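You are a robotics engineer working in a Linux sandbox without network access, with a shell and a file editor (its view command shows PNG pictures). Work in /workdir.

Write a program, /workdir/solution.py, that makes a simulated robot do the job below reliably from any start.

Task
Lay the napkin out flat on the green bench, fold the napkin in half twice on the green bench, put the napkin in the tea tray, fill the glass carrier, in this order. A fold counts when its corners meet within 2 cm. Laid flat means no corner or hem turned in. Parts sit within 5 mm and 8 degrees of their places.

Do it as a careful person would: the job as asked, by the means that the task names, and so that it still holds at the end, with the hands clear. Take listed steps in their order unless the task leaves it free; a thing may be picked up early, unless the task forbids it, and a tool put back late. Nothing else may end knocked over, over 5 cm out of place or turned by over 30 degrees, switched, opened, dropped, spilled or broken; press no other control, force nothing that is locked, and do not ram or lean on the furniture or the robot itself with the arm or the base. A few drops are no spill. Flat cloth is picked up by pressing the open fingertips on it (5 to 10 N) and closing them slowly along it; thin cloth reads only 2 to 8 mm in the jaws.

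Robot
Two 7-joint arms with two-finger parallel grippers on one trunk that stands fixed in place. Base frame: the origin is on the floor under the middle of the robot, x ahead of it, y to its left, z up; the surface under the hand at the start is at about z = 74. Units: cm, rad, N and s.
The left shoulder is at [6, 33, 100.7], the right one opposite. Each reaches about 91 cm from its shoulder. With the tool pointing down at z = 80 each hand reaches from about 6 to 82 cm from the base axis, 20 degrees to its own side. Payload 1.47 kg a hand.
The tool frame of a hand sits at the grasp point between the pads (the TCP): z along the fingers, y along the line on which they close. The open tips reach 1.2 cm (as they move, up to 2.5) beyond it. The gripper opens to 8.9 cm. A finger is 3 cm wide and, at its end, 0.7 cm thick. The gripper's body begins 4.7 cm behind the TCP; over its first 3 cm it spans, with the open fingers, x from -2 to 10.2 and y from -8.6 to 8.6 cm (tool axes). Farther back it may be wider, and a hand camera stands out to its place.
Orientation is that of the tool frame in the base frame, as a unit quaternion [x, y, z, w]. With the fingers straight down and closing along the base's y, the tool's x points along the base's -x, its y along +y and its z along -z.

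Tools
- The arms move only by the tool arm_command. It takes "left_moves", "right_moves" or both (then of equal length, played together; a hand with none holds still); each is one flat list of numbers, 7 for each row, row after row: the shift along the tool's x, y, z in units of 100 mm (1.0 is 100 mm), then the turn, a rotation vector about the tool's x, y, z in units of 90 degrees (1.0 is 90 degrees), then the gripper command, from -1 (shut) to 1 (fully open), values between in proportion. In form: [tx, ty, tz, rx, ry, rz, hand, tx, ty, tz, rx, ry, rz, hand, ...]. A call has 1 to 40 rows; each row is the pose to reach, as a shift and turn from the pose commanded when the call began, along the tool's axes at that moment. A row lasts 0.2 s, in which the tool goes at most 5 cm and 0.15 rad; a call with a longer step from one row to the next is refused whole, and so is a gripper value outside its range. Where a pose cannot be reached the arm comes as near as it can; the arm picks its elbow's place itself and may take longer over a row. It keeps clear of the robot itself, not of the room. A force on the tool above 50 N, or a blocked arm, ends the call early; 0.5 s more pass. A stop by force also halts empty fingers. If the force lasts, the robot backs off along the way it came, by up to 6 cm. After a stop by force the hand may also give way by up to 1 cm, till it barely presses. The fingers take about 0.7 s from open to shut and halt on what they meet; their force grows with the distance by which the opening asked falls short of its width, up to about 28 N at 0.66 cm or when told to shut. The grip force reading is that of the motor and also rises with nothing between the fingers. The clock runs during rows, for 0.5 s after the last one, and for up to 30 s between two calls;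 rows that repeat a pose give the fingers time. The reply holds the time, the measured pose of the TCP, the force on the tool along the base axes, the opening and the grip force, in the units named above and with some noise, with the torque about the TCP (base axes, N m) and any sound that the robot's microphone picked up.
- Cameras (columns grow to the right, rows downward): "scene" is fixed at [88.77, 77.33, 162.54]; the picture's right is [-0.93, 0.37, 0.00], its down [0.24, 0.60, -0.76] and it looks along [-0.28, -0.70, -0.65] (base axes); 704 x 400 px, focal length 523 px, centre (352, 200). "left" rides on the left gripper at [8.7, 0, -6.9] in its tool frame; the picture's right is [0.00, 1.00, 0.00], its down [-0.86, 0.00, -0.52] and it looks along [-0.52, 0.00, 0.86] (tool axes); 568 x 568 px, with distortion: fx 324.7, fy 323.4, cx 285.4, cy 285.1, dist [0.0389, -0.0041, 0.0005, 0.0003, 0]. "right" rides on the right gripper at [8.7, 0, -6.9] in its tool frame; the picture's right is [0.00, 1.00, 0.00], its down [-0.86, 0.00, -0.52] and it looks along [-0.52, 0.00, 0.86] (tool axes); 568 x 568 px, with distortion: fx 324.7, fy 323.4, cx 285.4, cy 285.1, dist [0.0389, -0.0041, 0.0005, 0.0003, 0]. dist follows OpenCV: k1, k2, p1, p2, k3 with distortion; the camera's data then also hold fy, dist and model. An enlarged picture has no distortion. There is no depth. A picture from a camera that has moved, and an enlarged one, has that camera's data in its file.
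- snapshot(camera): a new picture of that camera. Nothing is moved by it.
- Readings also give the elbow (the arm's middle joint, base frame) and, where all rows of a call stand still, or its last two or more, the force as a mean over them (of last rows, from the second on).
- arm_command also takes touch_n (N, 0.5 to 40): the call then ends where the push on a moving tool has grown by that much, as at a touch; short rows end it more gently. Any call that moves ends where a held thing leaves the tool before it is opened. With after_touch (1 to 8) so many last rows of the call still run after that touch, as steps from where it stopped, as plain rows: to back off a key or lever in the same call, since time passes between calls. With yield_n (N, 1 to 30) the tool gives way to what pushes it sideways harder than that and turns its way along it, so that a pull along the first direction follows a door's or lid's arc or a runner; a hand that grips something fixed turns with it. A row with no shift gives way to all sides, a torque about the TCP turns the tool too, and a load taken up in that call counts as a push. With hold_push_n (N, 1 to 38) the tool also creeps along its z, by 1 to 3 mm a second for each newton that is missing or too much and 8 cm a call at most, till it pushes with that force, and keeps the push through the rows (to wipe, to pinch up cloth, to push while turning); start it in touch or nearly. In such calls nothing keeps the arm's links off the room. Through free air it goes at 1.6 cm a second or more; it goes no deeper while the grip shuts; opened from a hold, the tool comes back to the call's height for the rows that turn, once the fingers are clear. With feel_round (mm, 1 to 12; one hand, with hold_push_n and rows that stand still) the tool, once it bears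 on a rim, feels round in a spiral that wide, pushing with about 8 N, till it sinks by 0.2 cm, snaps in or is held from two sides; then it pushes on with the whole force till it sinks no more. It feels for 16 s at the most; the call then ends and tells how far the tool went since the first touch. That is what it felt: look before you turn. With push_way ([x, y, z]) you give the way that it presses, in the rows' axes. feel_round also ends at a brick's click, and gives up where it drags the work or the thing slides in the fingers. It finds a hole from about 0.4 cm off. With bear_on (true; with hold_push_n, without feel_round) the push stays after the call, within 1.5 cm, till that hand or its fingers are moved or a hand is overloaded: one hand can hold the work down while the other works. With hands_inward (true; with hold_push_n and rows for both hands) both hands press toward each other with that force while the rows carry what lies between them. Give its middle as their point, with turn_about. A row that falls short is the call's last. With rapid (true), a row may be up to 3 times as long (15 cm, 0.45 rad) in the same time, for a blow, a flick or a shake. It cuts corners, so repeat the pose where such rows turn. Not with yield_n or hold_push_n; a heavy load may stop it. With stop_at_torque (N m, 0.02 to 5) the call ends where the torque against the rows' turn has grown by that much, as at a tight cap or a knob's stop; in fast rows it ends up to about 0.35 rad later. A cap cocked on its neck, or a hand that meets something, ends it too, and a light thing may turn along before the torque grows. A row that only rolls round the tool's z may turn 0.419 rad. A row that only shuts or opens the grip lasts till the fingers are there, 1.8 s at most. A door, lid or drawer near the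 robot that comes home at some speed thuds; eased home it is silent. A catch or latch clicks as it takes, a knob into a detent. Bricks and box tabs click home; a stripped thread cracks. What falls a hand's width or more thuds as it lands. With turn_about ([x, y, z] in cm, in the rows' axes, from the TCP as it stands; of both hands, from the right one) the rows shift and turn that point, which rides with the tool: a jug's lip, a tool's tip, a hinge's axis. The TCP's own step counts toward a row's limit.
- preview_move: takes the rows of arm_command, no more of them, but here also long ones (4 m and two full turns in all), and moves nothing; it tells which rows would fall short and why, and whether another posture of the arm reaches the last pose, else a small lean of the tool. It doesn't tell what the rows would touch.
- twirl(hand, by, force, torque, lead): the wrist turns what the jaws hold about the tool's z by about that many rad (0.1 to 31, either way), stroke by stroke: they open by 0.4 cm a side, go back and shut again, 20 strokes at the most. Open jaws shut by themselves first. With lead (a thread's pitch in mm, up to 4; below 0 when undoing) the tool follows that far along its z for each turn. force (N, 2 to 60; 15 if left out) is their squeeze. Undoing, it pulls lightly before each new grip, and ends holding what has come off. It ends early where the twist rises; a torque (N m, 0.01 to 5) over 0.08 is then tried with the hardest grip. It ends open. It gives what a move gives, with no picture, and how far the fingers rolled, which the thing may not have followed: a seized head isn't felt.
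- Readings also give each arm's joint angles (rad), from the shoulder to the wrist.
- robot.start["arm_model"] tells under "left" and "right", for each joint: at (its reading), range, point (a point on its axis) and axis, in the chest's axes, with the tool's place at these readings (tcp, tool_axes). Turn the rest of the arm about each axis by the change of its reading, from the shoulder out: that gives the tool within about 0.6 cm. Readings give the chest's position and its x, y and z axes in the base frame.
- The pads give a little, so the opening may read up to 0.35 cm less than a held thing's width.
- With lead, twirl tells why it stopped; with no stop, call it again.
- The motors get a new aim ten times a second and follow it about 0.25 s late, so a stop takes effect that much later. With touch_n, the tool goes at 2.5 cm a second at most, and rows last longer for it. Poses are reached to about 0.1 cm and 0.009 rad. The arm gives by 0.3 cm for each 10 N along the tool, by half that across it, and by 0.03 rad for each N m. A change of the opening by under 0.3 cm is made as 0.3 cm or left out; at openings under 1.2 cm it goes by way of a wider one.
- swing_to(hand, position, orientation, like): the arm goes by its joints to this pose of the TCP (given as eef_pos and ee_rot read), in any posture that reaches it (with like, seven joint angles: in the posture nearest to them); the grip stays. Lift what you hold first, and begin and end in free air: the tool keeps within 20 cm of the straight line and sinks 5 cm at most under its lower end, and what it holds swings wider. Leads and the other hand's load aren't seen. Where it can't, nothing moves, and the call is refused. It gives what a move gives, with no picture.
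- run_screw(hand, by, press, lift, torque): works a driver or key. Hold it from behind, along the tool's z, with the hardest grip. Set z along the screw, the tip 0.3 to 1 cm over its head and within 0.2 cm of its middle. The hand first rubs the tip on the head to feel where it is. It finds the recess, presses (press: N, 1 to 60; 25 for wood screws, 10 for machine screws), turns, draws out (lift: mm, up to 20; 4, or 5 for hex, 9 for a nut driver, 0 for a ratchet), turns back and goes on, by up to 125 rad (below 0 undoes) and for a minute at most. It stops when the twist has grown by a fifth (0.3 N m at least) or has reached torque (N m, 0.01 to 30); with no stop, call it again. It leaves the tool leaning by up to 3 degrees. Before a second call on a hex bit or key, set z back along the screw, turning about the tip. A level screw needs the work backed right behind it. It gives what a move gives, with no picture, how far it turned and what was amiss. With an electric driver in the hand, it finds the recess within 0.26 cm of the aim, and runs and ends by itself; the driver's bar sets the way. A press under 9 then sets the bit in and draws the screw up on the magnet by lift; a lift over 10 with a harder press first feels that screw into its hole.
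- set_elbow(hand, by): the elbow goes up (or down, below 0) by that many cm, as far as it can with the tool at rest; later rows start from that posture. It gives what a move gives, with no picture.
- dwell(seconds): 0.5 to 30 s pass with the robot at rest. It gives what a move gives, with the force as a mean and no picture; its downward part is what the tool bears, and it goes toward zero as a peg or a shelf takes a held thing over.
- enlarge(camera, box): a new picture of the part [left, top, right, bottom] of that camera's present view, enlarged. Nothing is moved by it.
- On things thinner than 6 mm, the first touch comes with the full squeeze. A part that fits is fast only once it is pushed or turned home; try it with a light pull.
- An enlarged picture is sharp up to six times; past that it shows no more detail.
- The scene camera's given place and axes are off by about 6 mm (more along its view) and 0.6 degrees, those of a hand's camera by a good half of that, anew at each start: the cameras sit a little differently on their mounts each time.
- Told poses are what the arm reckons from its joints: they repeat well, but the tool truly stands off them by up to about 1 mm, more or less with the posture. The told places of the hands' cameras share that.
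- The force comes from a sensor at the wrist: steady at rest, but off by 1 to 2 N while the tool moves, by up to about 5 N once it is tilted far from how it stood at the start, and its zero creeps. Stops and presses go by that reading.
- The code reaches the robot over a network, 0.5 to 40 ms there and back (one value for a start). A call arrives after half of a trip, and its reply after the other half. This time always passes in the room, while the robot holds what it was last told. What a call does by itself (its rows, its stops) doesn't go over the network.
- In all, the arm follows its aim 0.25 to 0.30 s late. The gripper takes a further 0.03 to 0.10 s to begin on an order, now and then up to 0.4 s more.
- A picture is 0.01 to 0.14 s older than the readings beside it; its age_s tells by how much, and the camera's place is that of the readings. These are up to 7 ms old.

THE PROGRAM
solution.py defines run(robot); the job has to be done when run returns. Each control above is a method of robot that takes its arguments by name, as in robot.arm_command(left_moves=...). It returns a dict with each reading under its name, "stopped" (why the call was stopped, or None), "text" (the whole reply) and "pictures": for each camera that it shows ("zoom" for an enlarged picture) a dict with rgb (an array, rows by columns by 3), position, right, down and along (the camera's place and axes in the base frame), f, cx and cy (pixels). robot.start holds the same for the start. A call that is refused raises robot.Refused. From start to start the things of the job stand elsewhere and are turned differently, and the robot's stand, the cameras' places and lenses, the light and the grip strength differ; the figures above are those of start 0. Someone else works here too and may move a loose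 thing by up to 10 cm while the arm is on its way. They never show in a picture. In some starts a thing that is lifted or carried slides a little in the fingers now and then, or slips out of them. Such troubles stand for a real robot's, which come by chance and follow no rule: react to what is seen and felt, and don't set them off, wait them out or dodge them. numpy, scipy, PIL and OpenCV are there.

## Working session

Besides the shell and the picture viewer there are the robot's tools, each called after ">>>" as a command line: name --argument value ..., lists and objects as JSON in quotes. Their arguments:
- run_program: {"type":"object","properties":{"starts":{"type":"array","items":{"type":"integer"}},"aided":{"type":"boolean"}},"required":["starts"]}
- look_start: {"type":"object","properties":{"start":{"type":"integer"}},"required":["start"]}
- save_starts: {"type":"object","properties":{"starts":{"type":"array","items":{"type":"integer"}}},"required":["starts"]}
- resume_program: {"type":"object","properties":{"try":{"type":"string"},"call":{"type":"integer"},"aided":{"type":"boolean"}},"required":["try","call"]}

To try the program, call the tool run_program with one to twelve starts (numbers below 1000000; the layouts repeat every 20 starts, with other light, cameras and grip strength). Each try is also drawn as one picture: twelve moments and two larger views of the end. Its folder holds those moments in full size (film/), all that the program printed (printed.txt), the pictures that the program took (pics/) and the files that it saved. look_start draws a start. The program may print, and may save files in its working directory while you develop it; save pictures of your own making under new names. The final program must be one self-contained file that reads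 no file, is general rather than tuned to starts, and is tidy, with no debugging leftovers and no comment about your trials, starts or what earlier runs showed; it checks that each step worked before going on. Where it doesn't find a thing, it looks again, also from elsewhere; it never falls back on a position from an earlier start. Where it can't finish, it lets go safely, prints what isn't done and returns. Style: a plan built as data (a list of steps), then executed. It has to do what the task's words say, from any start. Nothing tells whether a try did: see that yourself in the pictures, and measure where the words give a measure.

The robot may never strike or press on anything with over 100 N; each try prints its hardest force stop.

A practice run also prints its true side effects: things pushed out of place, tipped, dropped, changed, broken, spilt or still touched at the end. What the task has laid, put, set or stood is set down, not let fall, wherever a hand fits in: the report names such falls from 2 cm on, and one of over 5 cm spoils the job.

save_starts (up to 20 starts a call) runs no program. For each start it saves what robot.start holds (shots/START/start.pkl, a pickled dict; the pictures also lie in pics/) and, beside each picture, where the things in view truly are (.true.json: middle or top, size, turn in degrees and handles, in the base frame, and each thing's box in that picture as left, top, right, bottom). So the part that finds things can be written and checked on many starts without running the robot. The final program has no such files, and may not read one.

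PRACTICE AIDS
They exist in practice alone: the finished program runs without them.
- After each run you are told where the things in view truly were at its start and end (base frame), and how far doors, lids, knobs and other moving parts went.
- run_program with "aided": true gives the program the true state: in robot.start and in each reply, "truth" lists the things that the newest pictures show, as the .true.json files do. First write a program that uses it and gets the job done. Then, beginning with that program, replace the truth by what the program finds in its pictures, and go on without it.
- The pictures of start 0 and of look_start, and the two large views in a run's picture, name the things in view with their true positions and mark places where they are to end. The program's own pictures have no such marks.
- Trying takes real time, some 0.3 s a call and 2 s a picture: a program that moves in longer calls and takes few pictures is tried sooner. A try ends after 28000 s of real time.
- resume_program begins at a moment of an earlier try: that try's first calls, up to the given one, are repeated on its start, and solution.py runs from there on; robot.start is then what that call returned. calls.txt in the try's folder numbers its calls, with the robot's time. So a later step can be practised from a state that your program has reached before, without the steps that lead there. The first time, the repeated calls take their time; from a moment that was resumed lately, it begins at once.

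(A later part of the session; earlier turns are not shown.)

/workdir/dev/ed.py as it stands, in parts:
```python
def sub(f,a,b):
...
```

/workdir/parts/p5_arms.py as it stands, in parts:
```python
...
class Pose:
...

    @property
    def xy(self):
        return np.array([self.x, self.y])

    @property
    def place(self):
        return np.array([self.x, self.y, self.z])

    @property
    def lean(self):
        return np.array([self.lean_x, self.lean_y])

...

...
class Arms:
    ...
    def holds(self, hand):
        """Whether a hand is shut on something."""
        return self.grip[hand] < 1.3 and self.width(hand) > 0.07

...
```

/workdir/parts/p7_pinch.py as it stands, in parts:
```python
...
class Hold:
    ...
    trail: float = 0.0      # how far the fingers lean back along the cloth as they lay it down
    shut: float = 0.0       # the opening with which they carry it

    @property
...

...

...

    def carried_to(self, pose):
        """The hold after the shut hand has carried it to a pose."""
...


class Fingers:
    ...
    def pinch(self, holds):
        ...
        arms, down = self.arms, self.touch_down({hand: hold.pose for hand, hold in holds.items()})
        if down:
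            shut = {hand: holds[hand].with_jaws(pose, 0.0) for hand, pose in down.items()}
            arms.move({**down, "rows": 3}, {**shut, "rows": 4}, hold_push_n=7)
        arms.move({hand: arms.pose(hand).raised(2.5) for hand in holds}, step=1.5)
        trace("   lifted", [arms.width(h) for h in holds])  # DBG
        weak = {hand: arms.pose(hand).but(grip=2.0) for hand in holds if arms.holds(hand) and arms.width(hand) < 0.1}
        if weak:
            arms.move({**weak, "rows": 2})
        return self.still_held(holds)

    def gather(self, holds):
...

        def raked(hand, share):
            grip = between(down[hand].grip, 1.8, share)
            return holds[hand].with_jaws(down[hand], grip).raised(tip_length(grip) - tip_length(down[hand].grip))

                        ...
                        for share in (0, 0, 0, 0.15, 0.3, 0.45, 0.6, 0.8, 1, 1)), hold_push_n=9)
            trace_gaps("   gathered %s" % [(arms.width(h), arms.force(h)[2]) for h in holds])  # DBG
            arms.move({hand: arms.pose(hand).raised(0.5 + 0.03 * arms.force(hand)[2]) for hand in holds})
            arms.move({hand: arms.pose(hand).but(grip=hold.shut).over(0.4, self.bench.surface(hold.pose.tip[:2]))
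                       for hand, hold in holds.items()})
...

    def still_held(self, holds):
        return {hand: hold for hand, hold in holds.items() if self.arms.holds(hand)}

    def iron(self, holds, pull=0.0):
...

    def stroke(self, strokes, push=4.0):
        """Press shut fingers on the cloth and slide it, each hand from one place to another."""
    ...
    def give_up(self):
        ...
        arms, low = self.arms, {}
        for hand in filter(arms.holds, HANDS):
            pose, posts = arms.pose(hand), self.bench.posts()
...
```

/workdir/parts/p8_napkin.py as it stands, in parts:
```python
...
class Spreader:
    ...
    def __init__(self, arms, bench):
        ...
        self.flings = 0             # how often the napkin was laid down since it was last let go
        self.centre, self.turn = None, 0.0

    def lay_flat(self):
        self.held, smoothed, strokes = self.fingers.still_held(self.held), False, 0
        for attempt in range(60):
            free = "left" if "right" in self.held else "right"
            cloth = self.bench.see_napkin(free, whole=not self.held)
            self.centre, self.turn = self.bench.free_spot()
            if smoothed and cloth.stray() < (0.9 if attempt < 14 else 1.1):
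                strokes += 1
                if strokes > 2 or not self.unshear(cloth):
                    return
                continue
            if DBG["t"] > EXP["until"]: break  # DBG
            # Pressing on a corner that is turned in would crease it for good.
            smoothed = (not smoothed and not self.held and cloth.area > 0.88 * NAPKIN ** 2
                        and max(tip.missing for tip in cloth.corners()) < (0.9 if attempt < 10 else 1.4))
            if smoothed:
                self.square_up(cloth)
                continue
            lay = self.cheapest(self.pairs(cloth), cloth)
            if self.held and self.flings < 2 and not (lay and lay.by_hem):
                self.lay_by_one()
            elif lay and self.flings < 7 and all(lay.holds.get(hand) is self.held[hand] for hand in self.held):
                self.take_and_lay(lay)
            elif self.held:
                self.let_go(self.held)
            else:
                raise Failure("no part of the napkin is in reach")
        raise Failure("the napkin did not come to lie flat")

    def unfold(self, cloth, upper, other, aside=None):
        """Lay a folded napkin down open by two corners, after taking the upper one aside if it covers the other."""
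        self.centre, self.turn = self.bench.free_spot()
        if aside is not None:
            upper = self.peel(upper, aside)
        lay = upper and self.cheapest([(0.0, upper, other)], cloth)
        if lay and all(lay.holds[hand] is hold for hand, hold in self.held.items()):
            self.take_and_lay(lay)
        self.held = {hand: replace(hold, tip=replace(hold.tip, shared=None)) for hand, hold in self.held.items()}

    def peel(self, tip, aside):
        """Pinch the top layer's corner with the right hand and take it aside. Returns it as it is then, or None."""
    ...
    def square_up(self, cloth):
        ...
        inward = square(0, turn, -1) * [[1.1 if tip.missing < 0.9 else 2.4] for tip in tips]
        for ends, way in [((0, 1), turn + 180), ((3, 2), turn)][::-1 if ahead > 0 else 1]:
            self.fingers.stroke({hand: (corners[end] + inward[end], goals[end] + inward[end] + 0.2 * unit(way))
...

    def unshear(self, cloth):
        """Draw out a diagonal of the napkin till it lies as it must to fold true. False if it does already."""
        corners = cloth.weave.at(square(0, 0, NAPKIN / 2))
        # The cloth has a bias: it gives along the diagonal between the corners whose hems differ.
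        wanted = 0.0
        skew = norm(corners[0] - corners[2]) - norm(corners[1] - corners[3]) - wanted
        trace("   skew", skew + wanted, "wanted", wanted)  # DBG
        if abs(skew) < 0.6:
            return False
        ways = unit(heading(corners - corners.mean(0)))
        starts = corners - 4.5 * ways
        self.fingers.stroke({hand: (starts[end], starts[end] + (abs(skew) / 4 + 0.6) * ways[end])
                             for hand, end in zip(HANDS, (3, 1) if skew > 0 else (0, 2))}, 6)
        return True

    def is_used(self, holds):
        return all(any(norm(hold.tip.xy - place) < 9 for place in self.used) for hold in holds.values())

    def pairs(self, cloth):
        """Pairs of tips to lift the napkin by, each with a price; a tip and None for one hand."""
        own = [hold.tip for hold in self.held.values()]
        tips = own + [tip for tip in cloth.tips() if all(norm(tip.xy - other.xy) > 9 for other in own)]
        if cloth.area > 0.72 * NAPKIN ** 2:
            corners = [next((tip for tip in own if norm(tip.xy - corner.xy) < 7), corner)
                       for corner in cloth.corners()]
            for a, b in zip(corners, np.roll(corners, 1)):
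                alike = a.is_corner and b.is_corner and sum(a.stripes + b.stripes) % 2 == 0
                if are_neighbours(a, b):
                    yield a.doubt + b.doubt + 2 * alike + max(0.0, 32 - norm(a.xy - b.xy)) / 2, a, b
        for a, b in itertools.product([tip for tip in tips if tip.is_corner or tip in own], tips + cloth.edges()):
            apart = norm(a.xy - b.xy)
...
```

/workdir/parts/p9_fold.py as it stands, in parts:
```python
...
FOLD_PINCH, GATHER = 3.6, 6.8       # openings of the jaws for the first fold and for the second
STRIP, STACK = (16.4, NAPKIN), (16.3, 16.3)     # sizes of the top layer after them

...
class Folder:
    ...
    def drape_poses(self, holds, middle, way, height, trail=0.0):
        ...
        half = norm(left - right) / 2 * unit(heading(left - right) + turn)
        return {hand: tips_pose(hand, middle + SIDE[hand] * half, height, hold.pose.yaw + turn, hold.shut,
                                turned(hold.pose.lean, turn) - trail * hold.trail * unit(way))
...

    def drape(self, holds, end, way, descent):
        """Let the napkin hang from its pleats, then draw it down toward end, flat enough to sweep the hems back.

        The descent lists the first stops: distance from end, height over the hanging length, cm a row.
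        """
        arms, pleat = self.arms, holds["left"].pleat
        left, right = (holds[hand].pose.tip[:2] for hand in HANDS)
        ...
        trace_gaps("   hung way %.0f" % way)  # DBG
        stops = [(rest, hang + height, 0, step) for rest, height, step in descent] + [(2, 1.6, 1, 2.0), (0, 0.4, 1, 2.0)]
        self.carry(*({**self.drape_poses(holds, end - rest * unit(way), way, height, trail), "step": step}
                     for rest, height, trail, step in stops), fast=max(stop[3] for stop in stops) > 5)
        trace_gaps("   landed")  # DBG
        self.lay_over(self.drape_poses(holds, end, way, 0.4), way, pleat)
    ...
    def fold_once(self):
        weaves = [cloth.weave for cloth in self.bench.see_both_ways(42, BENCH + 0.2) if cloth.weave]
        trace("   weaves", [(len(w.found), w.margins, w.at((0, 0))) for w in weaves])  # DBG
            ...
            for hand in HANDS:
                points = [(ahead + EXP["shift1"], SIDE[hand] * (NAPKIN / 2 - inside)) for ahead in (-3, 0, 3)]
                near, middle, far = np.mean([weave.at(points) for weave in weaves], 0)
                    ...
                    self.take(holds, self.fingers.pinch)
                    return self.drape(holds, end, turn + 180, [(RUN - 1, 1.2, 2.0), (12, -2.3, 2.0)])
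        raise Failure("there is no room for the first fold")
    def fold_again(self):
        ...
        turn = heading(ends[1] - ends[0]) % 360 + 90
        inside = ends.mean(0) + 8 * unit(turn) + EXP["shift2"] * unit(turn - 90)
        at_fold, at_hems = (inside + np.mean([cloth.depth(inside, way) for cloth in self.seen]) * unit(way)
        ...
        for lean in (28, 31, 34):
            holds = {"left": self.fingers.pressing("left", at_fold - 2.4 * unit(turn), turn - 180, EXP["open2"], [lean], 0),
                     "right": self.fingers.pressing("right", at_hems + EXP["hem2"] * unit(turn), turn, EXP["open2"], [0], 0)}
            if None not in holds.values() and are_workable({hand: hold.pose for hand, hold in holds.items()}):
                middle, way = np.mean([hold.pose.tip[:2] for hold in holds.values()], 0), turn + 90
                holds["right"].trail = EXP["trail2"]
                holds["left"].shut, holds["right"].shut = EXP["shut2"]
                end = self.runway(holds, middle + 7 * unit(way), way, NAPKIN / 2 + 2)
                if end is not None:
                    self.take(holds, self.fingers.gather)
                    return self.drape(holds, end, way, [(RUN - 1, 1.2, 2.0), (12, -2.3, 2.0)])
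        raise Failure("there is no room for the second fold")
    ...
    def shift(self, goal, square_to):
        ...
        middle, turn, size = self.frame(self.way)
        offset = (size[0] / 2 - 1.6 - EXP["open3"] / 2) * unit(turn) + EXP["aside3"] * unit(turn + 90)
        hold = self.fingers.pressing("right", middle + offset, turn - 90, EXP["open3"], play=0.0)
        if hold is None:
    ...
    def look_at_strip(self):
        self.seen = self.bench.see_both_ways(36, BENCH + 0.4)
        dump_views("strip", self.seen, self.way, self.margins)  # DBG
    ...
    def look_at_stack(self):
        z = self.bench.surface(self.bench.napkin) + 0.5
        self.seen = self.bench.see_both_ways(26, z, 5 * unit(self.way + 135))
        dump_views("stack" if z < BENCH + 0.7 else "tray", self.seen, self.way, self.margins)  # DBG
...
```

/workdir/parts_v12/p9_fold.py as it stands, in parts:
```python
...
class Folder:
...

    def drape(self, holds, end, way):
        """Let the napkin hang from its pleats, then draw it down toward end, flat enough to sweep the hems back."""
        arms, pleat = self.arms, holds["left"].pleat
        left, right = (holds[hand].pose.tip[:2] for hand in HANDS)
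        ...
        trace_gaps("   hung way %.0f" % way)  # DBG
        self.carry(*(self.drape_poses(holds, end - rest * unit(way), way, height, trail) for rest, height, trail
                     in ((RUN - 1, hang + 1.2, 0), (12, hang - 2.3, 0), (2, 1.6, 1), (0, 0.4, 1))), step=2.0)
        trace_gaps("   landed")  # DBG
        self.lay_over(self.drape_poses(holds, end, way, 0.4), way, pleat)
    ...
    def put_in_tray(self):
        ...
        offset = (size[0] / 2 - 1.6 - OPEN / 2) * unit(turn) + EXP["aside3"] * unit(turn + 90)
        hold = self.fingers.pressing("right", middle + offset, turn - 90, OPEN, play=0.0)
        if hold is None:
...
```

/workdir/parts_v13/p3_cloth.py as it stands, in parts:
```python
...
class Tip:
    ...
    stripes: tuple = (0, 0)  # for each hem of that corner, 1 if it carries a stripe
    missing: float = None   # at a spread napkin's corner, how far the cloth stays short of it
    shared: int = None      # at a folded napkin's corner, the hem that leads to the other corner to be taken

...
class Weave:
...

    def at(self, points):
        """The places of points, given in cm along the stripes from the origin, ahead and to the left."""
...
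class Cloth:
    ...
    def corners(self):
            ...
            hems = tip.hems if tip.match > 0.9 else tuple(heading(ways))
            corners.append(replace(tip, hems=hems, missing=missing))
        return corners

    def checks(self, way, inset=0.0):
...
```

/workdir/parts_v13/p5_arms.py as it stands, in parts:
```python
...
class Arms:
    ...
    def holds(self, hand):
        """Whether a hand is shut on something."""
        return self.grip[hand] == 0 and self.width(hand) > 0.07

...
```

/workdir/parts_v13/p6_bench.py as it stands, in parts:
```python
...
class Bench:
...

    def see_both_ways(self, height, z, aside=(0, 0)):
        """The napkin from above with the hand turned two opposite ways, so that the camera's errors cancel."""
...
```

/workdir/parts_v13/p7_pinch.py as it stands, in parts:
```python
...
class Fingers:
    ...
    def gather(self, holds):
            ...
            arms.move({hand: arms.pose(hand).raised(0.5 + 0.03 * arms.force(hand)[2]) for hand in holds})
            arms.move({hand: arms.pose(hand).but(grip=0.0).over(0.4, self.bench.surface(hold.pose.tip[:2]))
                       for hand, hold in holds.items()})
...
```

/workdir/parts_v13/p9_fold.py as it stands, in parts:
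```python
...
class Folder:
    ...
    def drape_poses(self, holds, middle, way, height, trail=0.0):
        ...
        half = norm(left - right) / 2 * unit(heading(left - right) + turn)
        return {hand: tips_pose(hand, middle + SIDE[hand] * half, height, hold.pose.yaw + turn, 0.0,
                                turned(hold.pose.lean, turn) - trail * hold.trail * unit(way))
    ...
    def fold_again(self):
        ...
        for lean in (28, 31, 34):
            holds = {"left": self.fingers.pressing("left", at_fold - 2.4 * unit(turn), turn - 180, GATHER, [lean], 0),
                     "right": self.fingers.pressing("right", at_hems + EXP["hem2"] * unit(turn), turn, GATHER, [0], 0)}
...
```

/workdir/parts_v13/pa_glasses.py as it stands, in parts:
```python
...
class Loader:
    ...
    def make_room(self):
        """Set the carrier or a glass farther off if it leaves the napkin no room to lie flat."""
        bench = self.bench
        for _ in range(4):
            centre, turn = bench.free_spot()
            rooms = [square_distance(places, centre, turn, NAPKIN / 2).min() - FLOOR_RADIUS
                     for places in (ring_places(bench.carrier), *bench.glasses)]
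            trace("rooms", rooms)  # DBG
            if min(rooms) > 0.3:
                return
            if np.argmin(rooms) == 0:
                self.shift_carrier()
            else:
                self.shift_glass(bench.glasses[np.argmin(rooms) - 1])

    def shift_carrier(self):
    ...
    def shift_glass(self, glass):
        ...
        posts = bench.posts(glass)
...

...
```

View /workdir/viz/a.jpg

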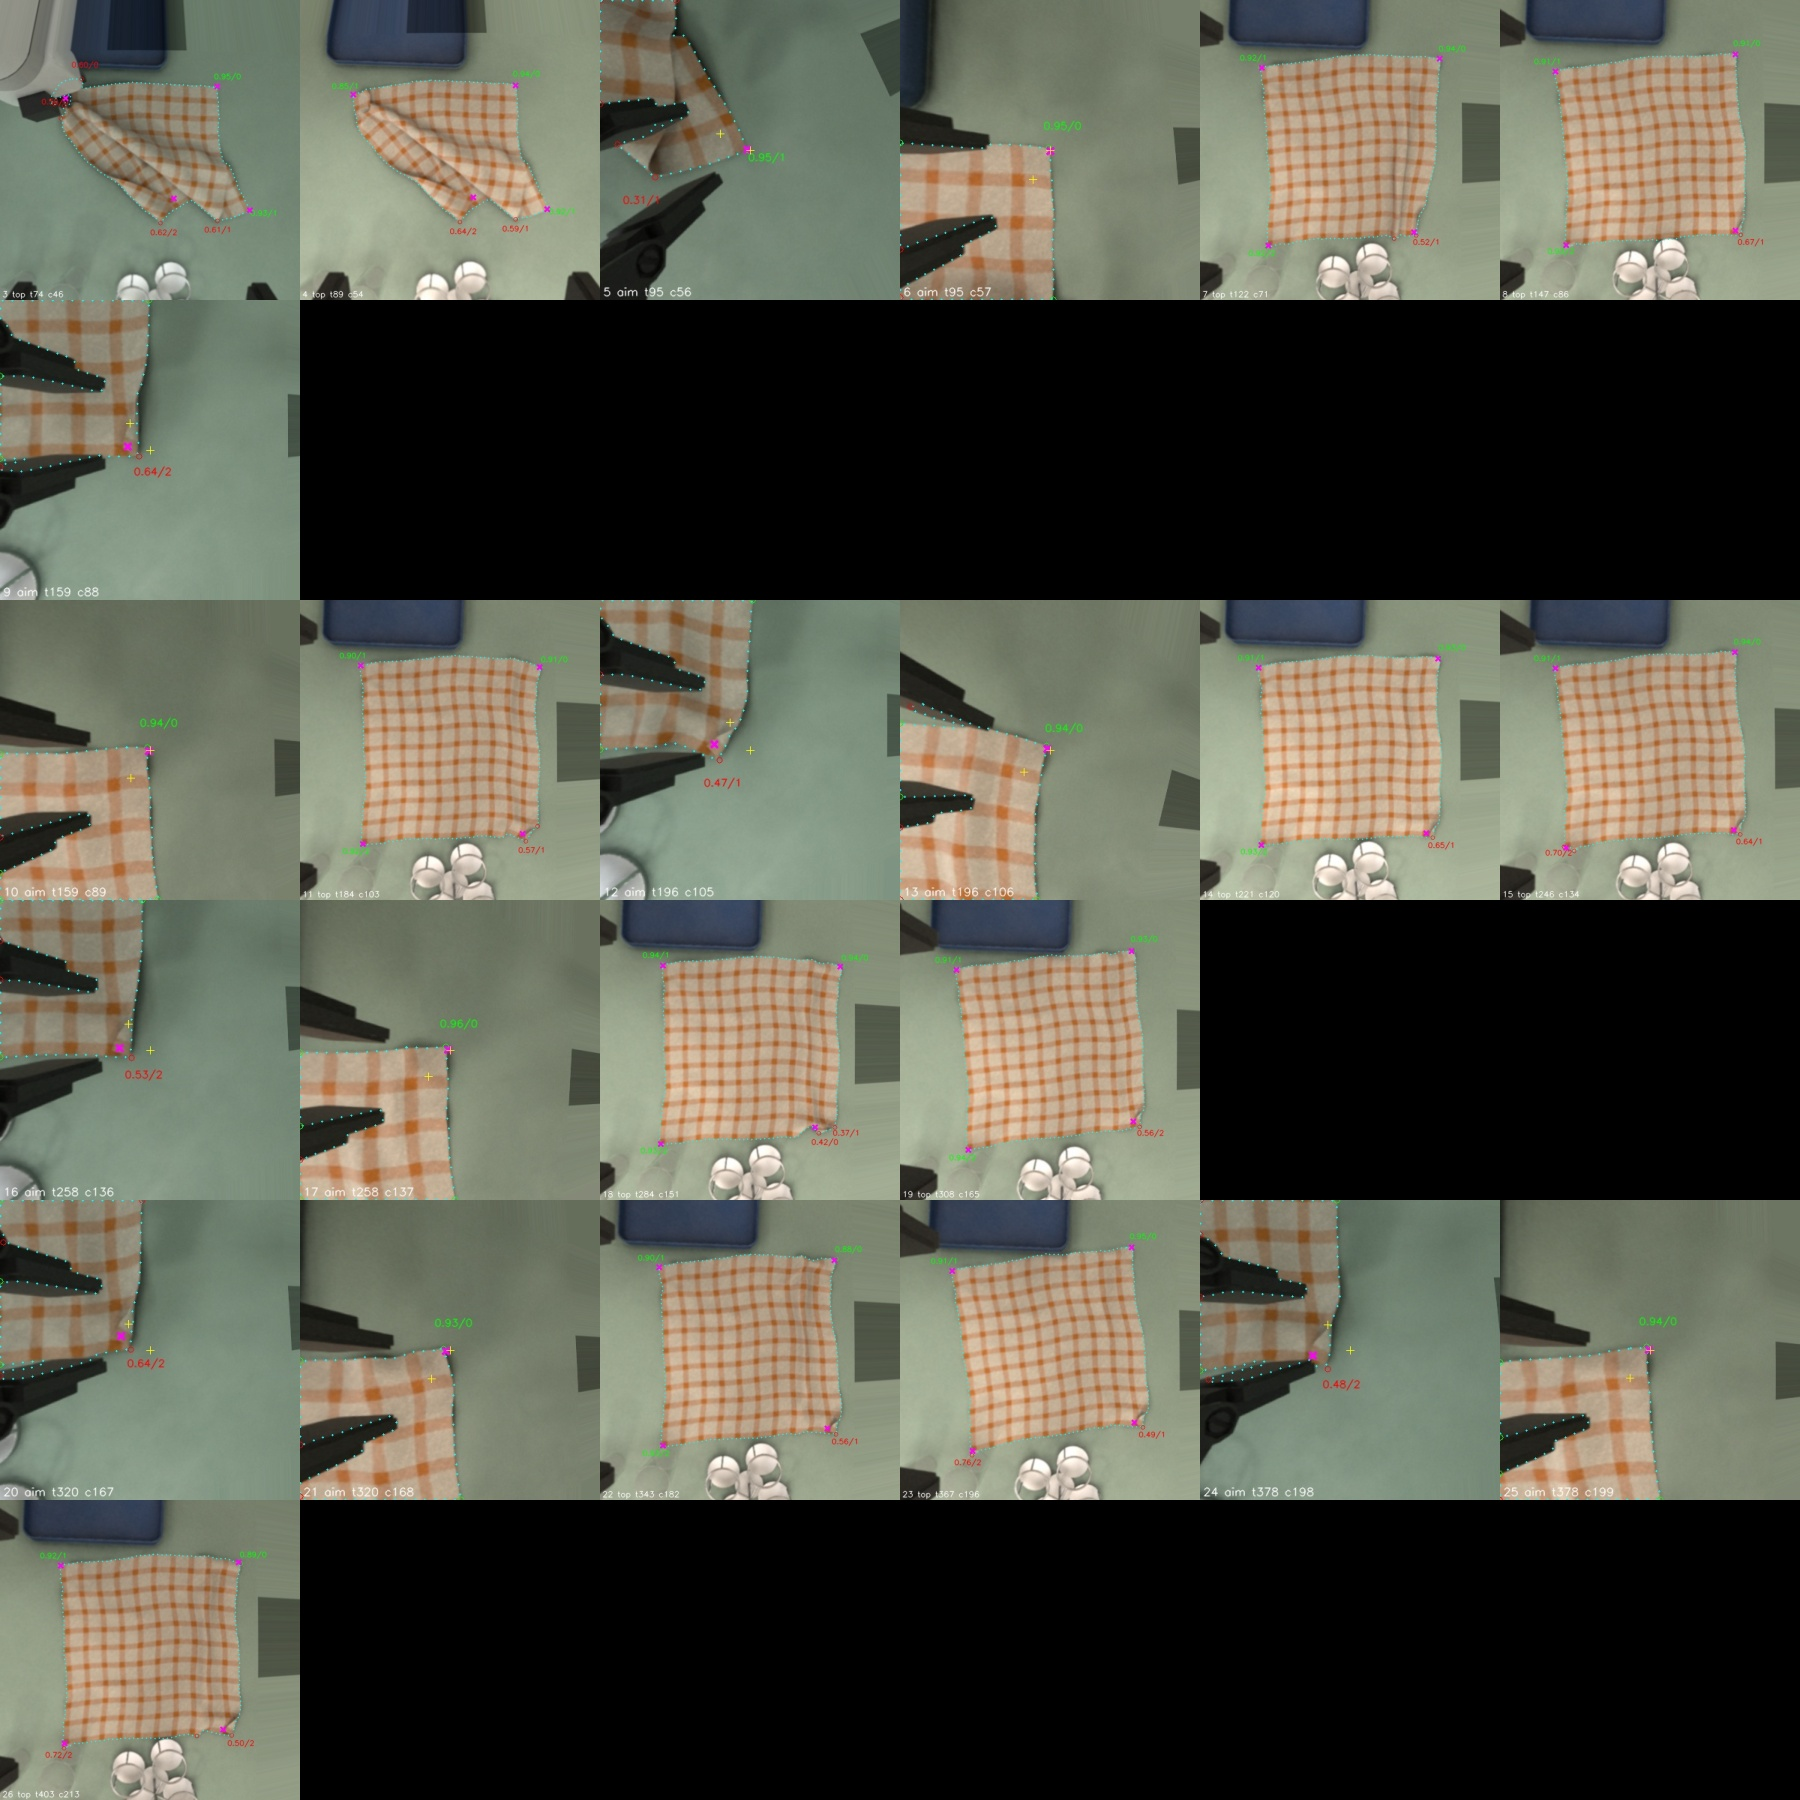

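```bash
cd /workdir && for s in 102 103 106 107 108 111 113 117 119 120; do grep -h -A7 "UNFOLD stack" runs/074_start$s/log.txt | grep -v EXP | sed -e 's/{left.*//' | cut -c1-150 | sed "s/^/$s: /"; done; cat dev/e1.py | head -60; cat dev/lv.py; ls runs/*/views*stack.pkl | wc -l;  ls runs/*/views*strip.pkl | wc -l; ls runs/*/views*tray.pkl | wc -l
```

```text
103: 594 UNFOLD stack
103: 601 lifted [0.0]
103: 609 lifted [0.2]
103: 612 peeled call 343 truth [[47.9, -16.3, 74.5], [41.3, -35.0, 85.0], [43.8, -34.7, 87.2], [46.1, -16.5, 75.5]] 0.25 87.4
103: 612 holds 3.67 0.0 hem 
103: 620 lifted [0.16]
103: 628 taut 34.02 run 34 [0.16, 0.2]
103: 628 hung call 349 truth [[53.6, -21.6, 83.7], [50.7, -37.1, 106.3], [54.8, -21.9, 83.0], [48.7, -2.8, 109.1]] 0.31 109.1
106: 189 UNFOLD stack
106: 198 lifted [0.0]
106: 205 lifted [0.2]
106: 209 peeled call 124 truth [[47.0, -19.5, 74.1], [48.5, -22.2, 74.1], [49.3, -23.0, 74.1], [43.7, -41.6, 84.9]] 0.29 87.4
106: 209 holds 1.02 0.0 hem 
106: 216 lifted [0.0]
106: 216 rooms [2.15, 4.68, 2.93, 11.37, 14.02]
106: --
106: 423 UNFOLD stack
106: 433 lifted [0.0]
106: 440 lifted [0.23]
106: 444 peeled call 256 truth [[49.8, -30.9, 74.1], [47.2, -41.5, 86.9], [45.8, -42.7, 83.8], [50.3, -29.7, 74.1]] 0.25 87.3
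106: 444 holds 4.93 0.0 hem 
106: 451 lifted [0.0]
106: 451 rooms [2.15, 4.68, 2.93, 11.37, 14.02]
107: 327 UNFOLD stack
107: 335 lifted [0.17]
107: 338 peeled call 189 truth [[46.2, -18.2, 74.1], [47.2, -20.8, 74.1], [49.1, -21.9, 74.1], [40.3, -40.3, 84.0]] 0.29 86.9
107: 338 holds 0.60 0.0 hem 
107: 345 lifted [0.2]
107: 352 taut 28.60 run 34 [0.2, 0.17]
107: 352 hung call 195 truth [[47.0, -13.0, 108.8], [51.5, -10.4, 81.4], [47.0, -40.8, 77.2], [47.3, -41.4, 104.5]] 0.12 109.1
107: 352 MOVED chai glass [43.7, -10.3, 76.4] 85 call 196
113: 409 UNFOLD stack
113: 418 lifted [0.0]
113: 425 lifted [0.2]
113: 429 peeled call 240 truth [[48.8, -6.5, 74.6], [46.3, -8.0, 74.1], [48.7, -7.8, 74.1], [42.8, -26.7, 85.7]] 0.27 87.2
113: 429 holds 3.61 0.0 hem 
113: 436 lifted [0.2]
113: 442 taut 27.50 run 36 [0.2, 0.17]
113: 442 hung call 246 truth [[48.7, 2.9, 107.4], [48.6, -2.9, 77.6], [51.7, -29.6, 80.4], [51.1, -28.0, 106.9]] 0.13 108.7
117: 217 UNFOLD stack
117: 224 lifted [0.2]
117: 228 peeled call 136 truth [[46.3, -4.2, 74.1], [47.1, -7.3, 74.1], [48.8, -8.5, 74.1], [41.7, -26.1, 84.7]] 0.28 87.2
117: 228 holds 3.63 0.0 hem 
117: 238 lifted [0.16]
117: 245 taut 31.42 run 36 [0.16, 0.2]
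117: 245 hung call 143 truth [[47.2, 1.4, 105.3], [48.7, 2.7, 107.2], [52.2, -12.8, 82.9], [49.2, -28.0, 106.2]] 0.21 108.9
117: 249 laid [[64.7, 3.5], [63.8, -26.5]] call 144 truth [[62.4, 2.3, 74.9], [64.8, 2.1, 74.8], [37.3, -10.6, 74.1], [64.0, -27.8, 74.1]] 0.55 76.9
exec(open('/workdir/dev/lv.py').read())
ims=[]
for f in sorted(glob.glob('/workdir/runs/'+sys.argv[1])):
    d,cs=load_views(f,16); C=d['own']; way=d['way']+90
    if norm(C[:,None]-C).max()>4.5: continue
    for c in cs:
        best=None
        for m in itertools.product((0.46,2.89),repeat=2):
            w=c.top_layer(way,np.array(m),np.array([16.3,16.3]))
            if w is None: break
            p=w.at((0,0)); e=norm(C[:,:2]-p)
            if best is None or e.min()<best[0]: best=(e.min(),e.argmin(),m,w,p)
        if best is None: print(f[-35:],'none'); continue
        print(f[-35:],'err %.2f own %d'%best[:2],best[2],len(best[3].found),best[4]-C[best[1],:2],'gap %.2f'%norm(C[:,None]-C).max())
        g=np.r_[np.linspace((0,0),(-14,0),15),np.linspace((0,0),(0,-14),15)]
    if best: ims.append(draw_cloth(c,tips=[],truth=C,extra=best[3].at(g)))
while len(ims)%5: ims.append(0*ims[0])
cv2.imwrite('/workdir/viz/a.jpg',np.vstack([np.hstack(ims[i:i+5]) for i in range(0,len(ims),5)]))
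exec(open('/workdir/dev/load.py').read())
import pickle
def trace(*a): pass
def load_views(f,half=26,cell=0.1,front=0):
    d=pickle.load(open(f,'rb')); out=[]
    for pic,place,axes,centre,z in d['views']:
        pic=dict(pic,rgb=cv2.imdecode(pic['rgb'],1)); v=View(pic); v.place,v.axes=place,axes
        out.append(Cloth(Map(v,centre,half,z,cell),centre[0]-half+2))
    return d,out
19
39
7
```

```bash
cd /workdir && cat dev/ed.py && cat > /tmp/e1.py <<'EOF'
exec(open('/workdir/dev/ed.py').read())
# ---- revert experiments
sub('parts/p5_arms.py','return self.grip[hand] < 1.3 and self.width(hand) > 0.07','return self.grip[hand] == 0 and self.width(hand) > 0.07')
sub('parts/p7_pinch.py','''    shut: float = 0.0       # the opening with which they carry it
''','')
sub('parts/p7_pinch.py','.but(grip=hold.shut).over','.but(grip=0.0).over')
sub('parts/p9_fold.py','hold.pose.yaw + turn, hold.shut,','hold.pose.yaw + turn, 0.0,')
sub('parts/p9_fold.py','''                holds["left"].shut, holds["right"].shut = EXP["shut2"]
''','')
sub('parts/p9_fold.py','holds["right"].trail = EXP["trail2"]','holds["right"].trail = 45.0')
sub('parts/p9_fold.py','EXP["shift1"]','LEAD[0]')
sub('parts/p9_fold.py','EXP["shift2"]','LEAD[1]')
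sub('parts/p9_fold.py','turn - 180, EXP["open2"], [lean], 0)','turn - 180, GATHER, [lean], 0)')
sub('parts/p9_fold.py','EXP["hem2"] * unit(turn), turn, EXP["open2"], [0], 0)','1.2 * unit(turn), turn, GATHER, [0], 0)')
sub('parts/p9_fold.py','(size[0] / 2 - 1.6 - EXP["open3"] / 2) * unit(turn) + EXP["aside3"] * unit(turn + 90)','(size[0] / 2 - 1.6 - OPEN / 2) * unit(turn) + 2.0 * unit(turn + 90)')
sub('parts/p9_fold.py','turn - 90, EXP["open3"], play=0.0)','turn - 90, OPEN, play=0.0)')
sub('parts/p9_fold.py','''STRIP, STACK =''','''LEAD = (0.25, 0.0)                  # how far beyond the middle line the fingers take the napkin for them
STRIP, STACK =''')
sub('parts/p9_fold.py','''    def drape(self, holds, end, way, descent):
        """Let the napkin hang from its pleats, then draw it down toward end, flat enough to sweep the hems back.

        The descent lists the first stops: distance from end, height over the hanging length, cm a row.
        """
''','''    def drape(self, holds, end, way):
        """Let the napkin hang from its pleats, then draw it down toward end, flat enough to sweep the hems back."""
''')
cut('parts/p9_fold.py','        stops = [(rest, hang + height, 0, step)','        trace_gaps("   landed")','''        self.carry(*(self.drape_poses(holds, end - rest * unit(way), way, height, trail) for rest, height, trail
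                     in ((RUN - 1, hang + 1.2, 0), (12, hang - 2.3, 0), (2, 1.6, 1), (0, 0.4, 1))), step=2.0)
''')
sub('parts/p9_fold.py','turn + 180, [(RUN - 1, 1.2, 2.0), (12, -2.3, 2.0)])','turn + 180)')
sub('parts/p9_fold.py','end, way, [(RUN - 1, 1.2, 2.0), (12, -2.3, 2.0)])','end, way)')
sub('parts/p9_fold.py','self.bench.see_both_ways(36, BENCH + 0.4)','self.bench.see_both_ways(43, BENCH + 0.4)')
sub('parts/p9_fold.py','self.bench.see_both_ways(26, z, 5 * unit(self.way + 135))','self.bench.see_both_ways(32, z, 4 * unit(self.way + 135))')
sub('parts/p6_bench.py','self.bench.see_both_ways' if 0 else 'def see_both_ways(self, height, z, aside=(0, 0)):','def see_both_ways(self, height, z, aside=(0, 0)):')
sub('parts/p9_fold.py','self.bench.see_both_ways(42, BENCH + 0.2)','self.bench.see_both_ways(44, BENCH + 0.2)')

# ---- a hand that is shut on next to nothing lets go
sub('parts/p7_pinch.py','''        weak = {hand: arms.pose(hand).but(grip=2.0) for hand in holds if arms.holds(hand) and arms.width(hand) < 0.1}
        if weak:
            arms.move({**weak, "rows": 2})
        return self.still_held(holds)
''','''        return self.still_held(holds, 0.1)
''')
sub('parts/p7_pinch.py','''    def still_held(self, holds):
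        return {hand: hold for hand, hold in holds.items() if self.arms.holds(hand)}
''','''    def still_held(self, holds, least=0.07):
        """The holds that are firm. The other hands open, lest a thread of the cloth goes along with them."""
        arms = self.arms
        weak = {hand: arms.pose(hand).but(grip=2.0) for hand in holds
                if arms.grip[hand] == 0 and arms.width(hand) <= least}
        if weak:
            arms.move({**weak, "rows": 2})
        return {hand: hold for hand, hold in holds.items() if arms.holds(hand)}
''')
sub('parts/p7_pinch.py','for hand in filter(arms.holds, HANDS):','for hand in [hand for hand in HANDS if arms.grip[hand] == 0]:')

# ---- wiping
sub('parts/p7_pinch.py','''    def carried_to(self, pose):''','''    def raking(self, pose, grip):
        """A pose with the jaws opened or shut and the fingertips as high as before."""
        return self.with_jaws(pose, grip).raised(tip_length(grip) - tip_length(pose.grip))

    def carried_to(self, pose):''')
cut('parts/p7_pinch.py','''
        def raked(hand, share):''','''            trace_gaps("   gathered''','''        if down:
            arms.move(*({hand: holds[hand].raking(pose, between(pose.grip, 1.8, share)) for hand, pose in down.items()}
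                        for share in (0, 0, 0, 0.15, 0.3, 0.45, 0.6, 0.8, 1, 1)), hold_push_n=9)
''')
sub('parts/p7_pinch.py','''    def stroke(self, strokes, push=4.0):''','''    def wipe(self, hand, hold):
        """Hold the cloth down with one finger and wipe along it with the other, till the jaws are open."""
        arms, start = self.arms, hold.raking(hold.pose, 1.3)
        if arms.travel({hand: start.over(4)}):
            down = self.touch_down({hand: start})
            if down:
                grips = np.interp(range(13), (2, 11), (start.grip, hold.pose.grip))
                arms.move(*({hand: hold.raking(down[hand], grip)} for grip in grips), hold_push_n=6)
            arms.move({hand: arms.pose(hand).raised(3)}, step=1.5)

    def stroke(self, strokes, push=4.0):''')

# ---- cloth
sub('parts/p3_cloth.py','''    missing: float = None   # at a spread napkin's corner, how far the cloth stays short of it
''','''    due: np.ndarray = None  # at a spread napkin's corner, where its hems would meet
    missing: float = None   # and how far the cloth stays short of that
''')
sub('parts/p3_cloth.py','''replace(tip, hems=hems, missing=missing))
        return corners
''','''replace(tip, hems=hems, due=point, missing=missing))
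        return corners

    def worst_corner(self):
        """That corner of a spread-out napkin which is most turned in, judged by the weave if it shows."""
        tips = self.corners()
        if self.weave:
            tips = [replace(tip, due=due, missing=norm(self.outline - due).min() - 0.6 * (tip.match > 0.9))
                    for tip, due in zip(tips, self.weave.corners)]
        return max(tips, key=lambda tip: tip.missing)
''')
sub('parts/p3_cloth.py','''    def at(self, points):''','''    @property
    def corners(self):
        return self.at(square(0, 0, NAPKIN / 2))

    @property
    def skew(self):
        """By how much the diagonal from near left is longer than the other."""
        return norm(self.corners[0] - self.corners[2]) - norm(self.corners[1] - self.corners[3])

    def at(self, points):''')

# ---- spreader
cut('parts/p8_napkin.py','    def lay_flat(self):','    def unfold(self','''    def lay_flat(self):
        self.held, self.touches = self.fingers.still_held(self.held), []
        for attempt in range(70):
            cloth = self.bench.see_napkin("left" if "right" in self.held else "right", whole=not self.held)
            self.centre, self.turn = self.bench.free_spot()
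            remedy = self.remedy(cloth, slack=0.9 + 0.02 * max(0, attempt - 20))
            trace("REMEDY", remedy and remedy.__name__, self.touches.count(remedy))  # DBG
            if remedy is None:
                return
            if DBG["t"] > EXP["until"]: break  # DBG
            if remedy == self.lay_anew or self.touches.count(remedy) == 2:
                self.lay_anew(cloth)
            else:
                self.touches.append(remedy)
                remedy(cloth)
        raise Failure("the napkin did not come to lie flat")

    def remedy(self, cloth, slack):
        """What the napkin needs next; None if it lies flat, square and clear of other things."""
        if self.held or cloth.area < 0.88 * NAPKIN ** 2 or cloth.worst_corner().missing > 2.9:
            return self.lay_anew
        trace("   worst", cloth.worst_corner().due, cloth.worst_corner().missing, bool(cloth.weave))  # DBG
        if cloth.worst_corner().missing > slack:
            return self.unroll
        middle, turn, _ = cloth.frame(0)
        posts = self.bench.posts()
        crowded = (square_distance(posts[:, :2], middle, turn, NAPKIN / 2) < posts[:, 2]).any()
        if crowded and abs((self.centre - middle) @ unit(turn + 90)) > 1.0:
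            return self.draw_aside
        if self.square_up not in self.touches or slack < cloth.stray() < 1.5:
            return self.square_up
        if cloth.stray() > slack:
            return self.lay_anew
        trace("   skew", cloth.weave.skew)  # DBG
        return self.unshear if abs(cloth.weave.skew) > 0.6 and self.touches.count(self.unshear) < 2 else None

    def lay_anew(self, cloth):
        """Take the next step toward having the napkin by two corners and laying it down."""
        self.touches = []
        lay = self.cheapest(self.pairs(cloth), cloth)
        if self.held and self.flings < 2 and not (lay and lay.by_hem):
            self.lay_by_one()
        elif lay and self.flings < 7 and all(lay.holds.get(hand) is self.held[hand] for hand in self.held):
            self.take_and_lay(lay)
        elif self.held:
            self.let_go(self.held)
        else:
            raise Failure("no part of the napkin is in reach")

''')
sub('parts/p8_napkin.py','''        self.centre, self.turn = None, 0.0
''','''        self.touches = []           # what was done to smooth it since then
        self.centre, self.turn = None, 0.0
''')
cut('parts/p8_napkin.py','    def unshear(self','    def is_used(self','''    def unshear(self, cloth):
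        """Draw out the shorter diagonal of the napkin."""
        corners, skew = cloth.weave.corners, cloth.weave.skew
        ways = unit(heading(corners - corners.mean(0)))
        starts = corners - 4.5 * ways
        self.fingers.stroke({hand: (starts[end], starts[end] + (abs(skew) / 4 + 0.6) * ways[end])
                             for hand, end in zip(HANDS, (3, 1) if skew > 0 else (0, 2))}, 6)

    def unroll(self, cloth):
        """Wipe a corner that is turned in outward."""
        tip = cloth.worst_corner()
        way, length = heading(tip.due - cloth.centre), min(OPEN, 2 * tip.missing + 3.6)
        holds = [(hand, hold) for hand, turn in itertools.product(HANDS, (90, 270))
                 if (hold := self.fingers.pressing(hand, tip.due - length / 2 * unit(way), way + turn, length))]
        if holds:
            hand, hold = min(holds, key=lambda entry: entry[1].cost + abs(entry[1].pose.yaw - 150) / 200
                             + 0.5 * (entry[0] == "left"))
            trace("   wipe", hand, hold.pose.numbers, way)  # DBG
            self.fingers.wipe(hand, replace(hold, way=way))

    def draw_aside(self, cloth):
        """Slide the napkin sideways to its free spot, by two places of the hem that leads."""
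        middle, turn, _ = cloth.frame(0)
        shift = (self.centre - middle) @ unit(turn + 90)
        hand = "left" if shift > 0 else "right"
        for ahead in (9, -9):
            start = middle + ahead * unit(turn) + SIDE[hand] * (NAPKIN / 2 - 3.5) * unit(turn + 90)
            self.fingers.stroke({hand: (start, start + shift * unit(turn + 90))})

''')
# ---- glasses
sub('parts/pa_glasses.py','''        """Set the carrier or a glass farther off if it leaves the napkin no room to lie flat."""
        bench = self.bench
        for _ in range(4):
            centre, turn = bench.free_spot()
            rooms = [square_distance(places, centre, turn, NAPKIN / 2).min() - FLOOR_RADIUS
                     for places in (ring_places(bench.carrier), *bench.glasses)]
            trace("rooms", rooms)  # DBG
            if min(rooms) > 0.3:
                return
            if np.argmin(rooms) == 0:
                self.shift_carrier()
            else:
                self.shift_glass(bench.glasses[np.argmin(rooms) - 1])
''','''        """Set aside the glasses that the swinging napkin could catch, and the carrier if it stands in its place."""
        bench = self.bench
        for _ in range(6):
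            spot = (*bench.free_spot(), NAPKIN / 2)
            glass = min(bench.glasses, key=lambda glass: square_distance(glass, *spot), default=None)
            trace("rooms", spot, square_distance(ring_places(bench.carrier), *spot).min() - 3, [square_distance(g, *spot) - 3 for g in bench.glasses])  # DBG
            if glass is not None and square_distance(glass, *spot) < GLASS_RADIUS + 6.5:
                self.shift_glass(glass)
            elif square_distance(ring_places(bench.carrier), *spot).min() < FLOOR_RADIUS + 0.3:
                self.shift_carrier()
            else:
                return
''')
sub('parts/pa_glasses.py','''raise Failure("a glass slipped from the fingers")''','''raise Moved("a glass slipped from the fingers")''')
sub('parts/pa_glasses.py','itertools.product(range(-12, 13, 3), range(8, 40, 3))','itertools.product(range(-12, 13, 3), range(12, 40, 3))')
EOF
python3 /tmp/e1.py && sed -n '/def gather/,/def still_held/p' parts/p7_pinch.py && cat dev/mock.py | head -80 && cat dev/t11.py
```

```text
def sub(f,a,b):
    f='/workdir/'+f; s=open(f).read(); assert s.count(a)==1,(f,s.count(a),a); open(f,'w').write(s.replace(a,b))
def cut(f,a,b,new):
    f='/workdir/'+f; s=open(f).read(); assert s.count(a)==1,(f,s.count(a),a); i=s.index(a); j=s.index(b,i) if b else len(s); open(f,'w').write(s[:i]+new+s[j:])
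    def gather(self, holds):
        """Pinch several layers at once. The jaws shut off the bench, or they would squeeze the lowest one out."""
        arms, down = self.arms, self.touch_down({hand: hold.pose for hand, hold in holds.items()}, 0.25)
        if down:
            arms.move(*({hand: holds[hand].raking(pose, between(pose.grip, 1.8, share)) for hand, pose in down.items()}
                        for share in (0, 0, 0, 0.15, 0.3, 0.45, 0.6, 0.8, 1, 1)), hold_push_n=9)
            trace_gaps("   gathered %s" % [(arms.width(h), arms.force(h)[2]) for h in holds])  # DBG
            arms.move({hand: arms.pose(hand).raised(0.5 + 0.03 * arms.force(hand)[2]) for hand in holds})
            arms.move({hand: arms.pose(hand).but(grip=0.0).over(0.4, self.bench.surface(hold.pose.tip[:2]))
                       for hand, hold in holds.items()})
            trace_gaps("   shut %s" % [arms.width(h) for h in holds])  # DBG
        return self.still_held(holds)

    def still_held(self, holds, least=0.07):
exec(open('/workdir/solution.py').read())
import pickle,sys,json,glob,copy
sys.path.insert(0,'/workdir/dev'); from vx import loadpic
os.chdir('/workdir/viz')
QUIET=[False]
_tr=trace
def trace(*a):
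    if not QUIET[0]: print(*a)
def save(im,tag): pass
def trace_move(arms,goal):
    for h,p in goal.items():
        if not within_reach(h,p): print('      (out of model reach)',h,p.numbers)
    g=gap_between({h:arms.pose(h) for h in HANDS})
    if g<0: print('      (gap)',g,[arms.pose(h).numbers for h in HANDS])
class Mock:
    class Refused(Exception): pass
    def __init__(s,n=4):
        s.start=pickle.load(open(f'/workdir/shots/{n}/start.pkl','rb')); s.r={k:v for k,v in s.start.items() if k!='pictures'}; s.r['text']=''; s.r['stopped']=None; s.pic=None; s.t=0; s.thick=0.2
    def set(s,h,place,axes):
        s.r=copy.deepcopy(s.r); s.r[h+'_eef_pos']=list(place); s.r[h+'_ee_rot']=list(Rotation.from_matrix(axes).as_quat())
        lean=axes[:2,2]/np.sinc(np.arccos(np.clip(-axes[2,2],-1,1))/np.pi)*180/np.pi
        yaw=-heading((Pose(0,0,0,0,*lean).axes.T@axes)[:2,0]); sg=1 if h=='left' else -1
        s.r[h+'_joint angles']=[0,0,0,2,0,1,sg*np.radians(wrap(yaw-bearing(h,np.array(place[:2]))-180))]
    def arm_command(s,**kw):
        for h in HANDS:
            if h+'_moves' in kw:
                rows=np.reshape(kw[h+'_moves'],(-1,7)); row=rows[3 if 'touch_n' in kw and len(rows)>3 else -1]; ax=Rotation.from_quat(s.r[h+'_ee_rot']).as_matrix()
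                d=np.diff(np.vstack([np.zeros(7),rows]),axis=0); lim=3 if kw.get('rapid') else 1
                if norm(d[:,:3]).max()>0.5*lim or norm(d[:,3:6]).max()*np.pi/2>0.15*lim: print('      (too long a row)',norm(d[:,:3]).max(),norm(d[:,3:6]).max()*np.pi/2)
                s.set(h,np.array(s.r[h+'_eef_pos'])+10*ax@row[:3],ax@Rotation.from_rotvec(row[3:6]*np.pi/2).as_matrix())
                s.r[h+'_gripper_width']=max((row[6]+1)/2*OPEN,s.thick); n=len(rows)
        s.t+=0.2*n+0.5; s.r['time_s']=s.t
        return s.r
    def swing_to(s,hand,position,orientation,like): s.set(hand,position,Rotation.from_quat(orientation).as_matrix()); return s.r
    def dwell(s,seconds): return s.r
    def snapshot(s,camera): return {'pictures':{camera:s.pic}}
def setup(n):
    r=Mock(n); arms=Arms(r); b=Bench(arms); T=json.load(open(glob.glob(f'/workdir/shots/{n}/pics/*scene.true.json')[0]))['things']
    for t in T:
        if t['name']=='tea tray' and 'centre' in t: b.tray=np.array([*t['centre'][:2],wrap(t['yaw'],90)])
        if t['name']=='glass carrier': b.carrier=np.array([*t['centre'][:2],wrap(t['yaw'],90)])
        if t['name']=='chai glass': b.glasses.append(np.array(t['centre'][:2]))
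        if t['name']=='napkin': b.napkin=np.array(t['centre'][:2]); b.front=b.napkin[0]-21.7
    if b.tray is None: b.tray=np.array([b.napkin[0],b.napkin[1]-32,0])
    return r,arms,b
exec(open('/workdir/dev/mock.py').read())
import time
trace_gaps=trace_fold=dump_views=trace_truth=lambda *a:None
def trace(*a):
    if 'runway' in a[0] or 'no route' in a[0] or 'holds' in a[0]: print('   ',*a)
Mock.set_elbow=lambda s,**k:s.r
class W:
    found=range(100); margins=np.array([.46,.46])
    def __init__(s,c,t): s.c,s.t=c,t
    def at(s,p): return s.c+np.array(p)@unit(s.t+np.array([0,90]))
class C:
    def __init__(s,mid,turn,size): s.m,s.t,s.s=mid,turn,np.array(size); s.weave=W(mid,turn); s.centre=mid; s.area=np.prod(size)
    def frame(s,way):
        k=round((way-s.t)/90); return s.m,s.t+90*k,s.s[::-1] if k%2 else s.s
    def ends_of_side(s,way):
        m,t,z=s.frame(way); return np.array([m+(z/2*(1,k))@unit(t+np.array([0,90])) for k in (-1,1)])
    def depth(s,p,way):
        m,t,z=s.frame(way); return z[0]/2-(p-m)@unit(t)
    def top_layer(s,way,mg,size): return W(s.ends_of_side(way)[1],s.frame(way)[1])
for n in map(int,sys.argv[1].split(',')) if len(sys.argv)>1 else range(20):
    r,arms,b=setup(n); S=Spreader(arms,b); F=Folder(arms,b,S); c,t=b.free_spot(); arms.aside['right']=b.tray[1]-4; print(n,c,t); t0=time.time(); arms.raise_elbows=lambda:0
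    def look(cl): 
        arms.park('left'); b.view_pose('right',cl.m,36,270) and arms.travel({"right":b.view_pose("right",cl.m,36,270)}); b.see_both_ways=lambda *a:[cl,cl]; F.seen=[cl,cl]
    om=arms.move; worst=[9,9]
    def move(*stops,**k):
        for s in stops:
            for h in HANDS:
                if h in s and s[h].z<90: worst[0]=min(worst[0],clearance(s[h],b.posts()))
        g=arms.least_gap(*[{h:s[h] for h in HANDS if h in s} for s in stops]); worst[1]=min(worst[1],g)
        if g<0.5: print('      gap %.1f'%g,sys._getframe(1).f_code.co_name,[[s[h].numbers[:6].round() for h in HANDS if h in s] for s in stops])
        return om(*stops,**k)
    arms.move=move
    def rep(tag): print('    ',tag,'worst',np.round(worst,1)); worst[:]=9,9
    try:
        look(C(c,t,(33.5,33.5))); F.fold_once(); rep('fold1'); st=C(b.napkin,F.way,(17,33.5)); w=F.way
        look(st); F.open_strip(); rep('open strip'); F.way=w
        look(st); F.fold_again(); rep('fold2'); st=C(b.napkin,F.way,(17,17))
        look(st); F.open_stack(); rep('open stack')
        look(st); F.put_in_tray(); rep('tray')
        look(C(b.napkin,F.way,(17,17))); F.put_in_tray(); rep('tray again')
        look(C(b.napkin,F.way,(17,17))); F.shift(c,t); rep('back')
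    except Failure as e: print('    FAIL',e)
```

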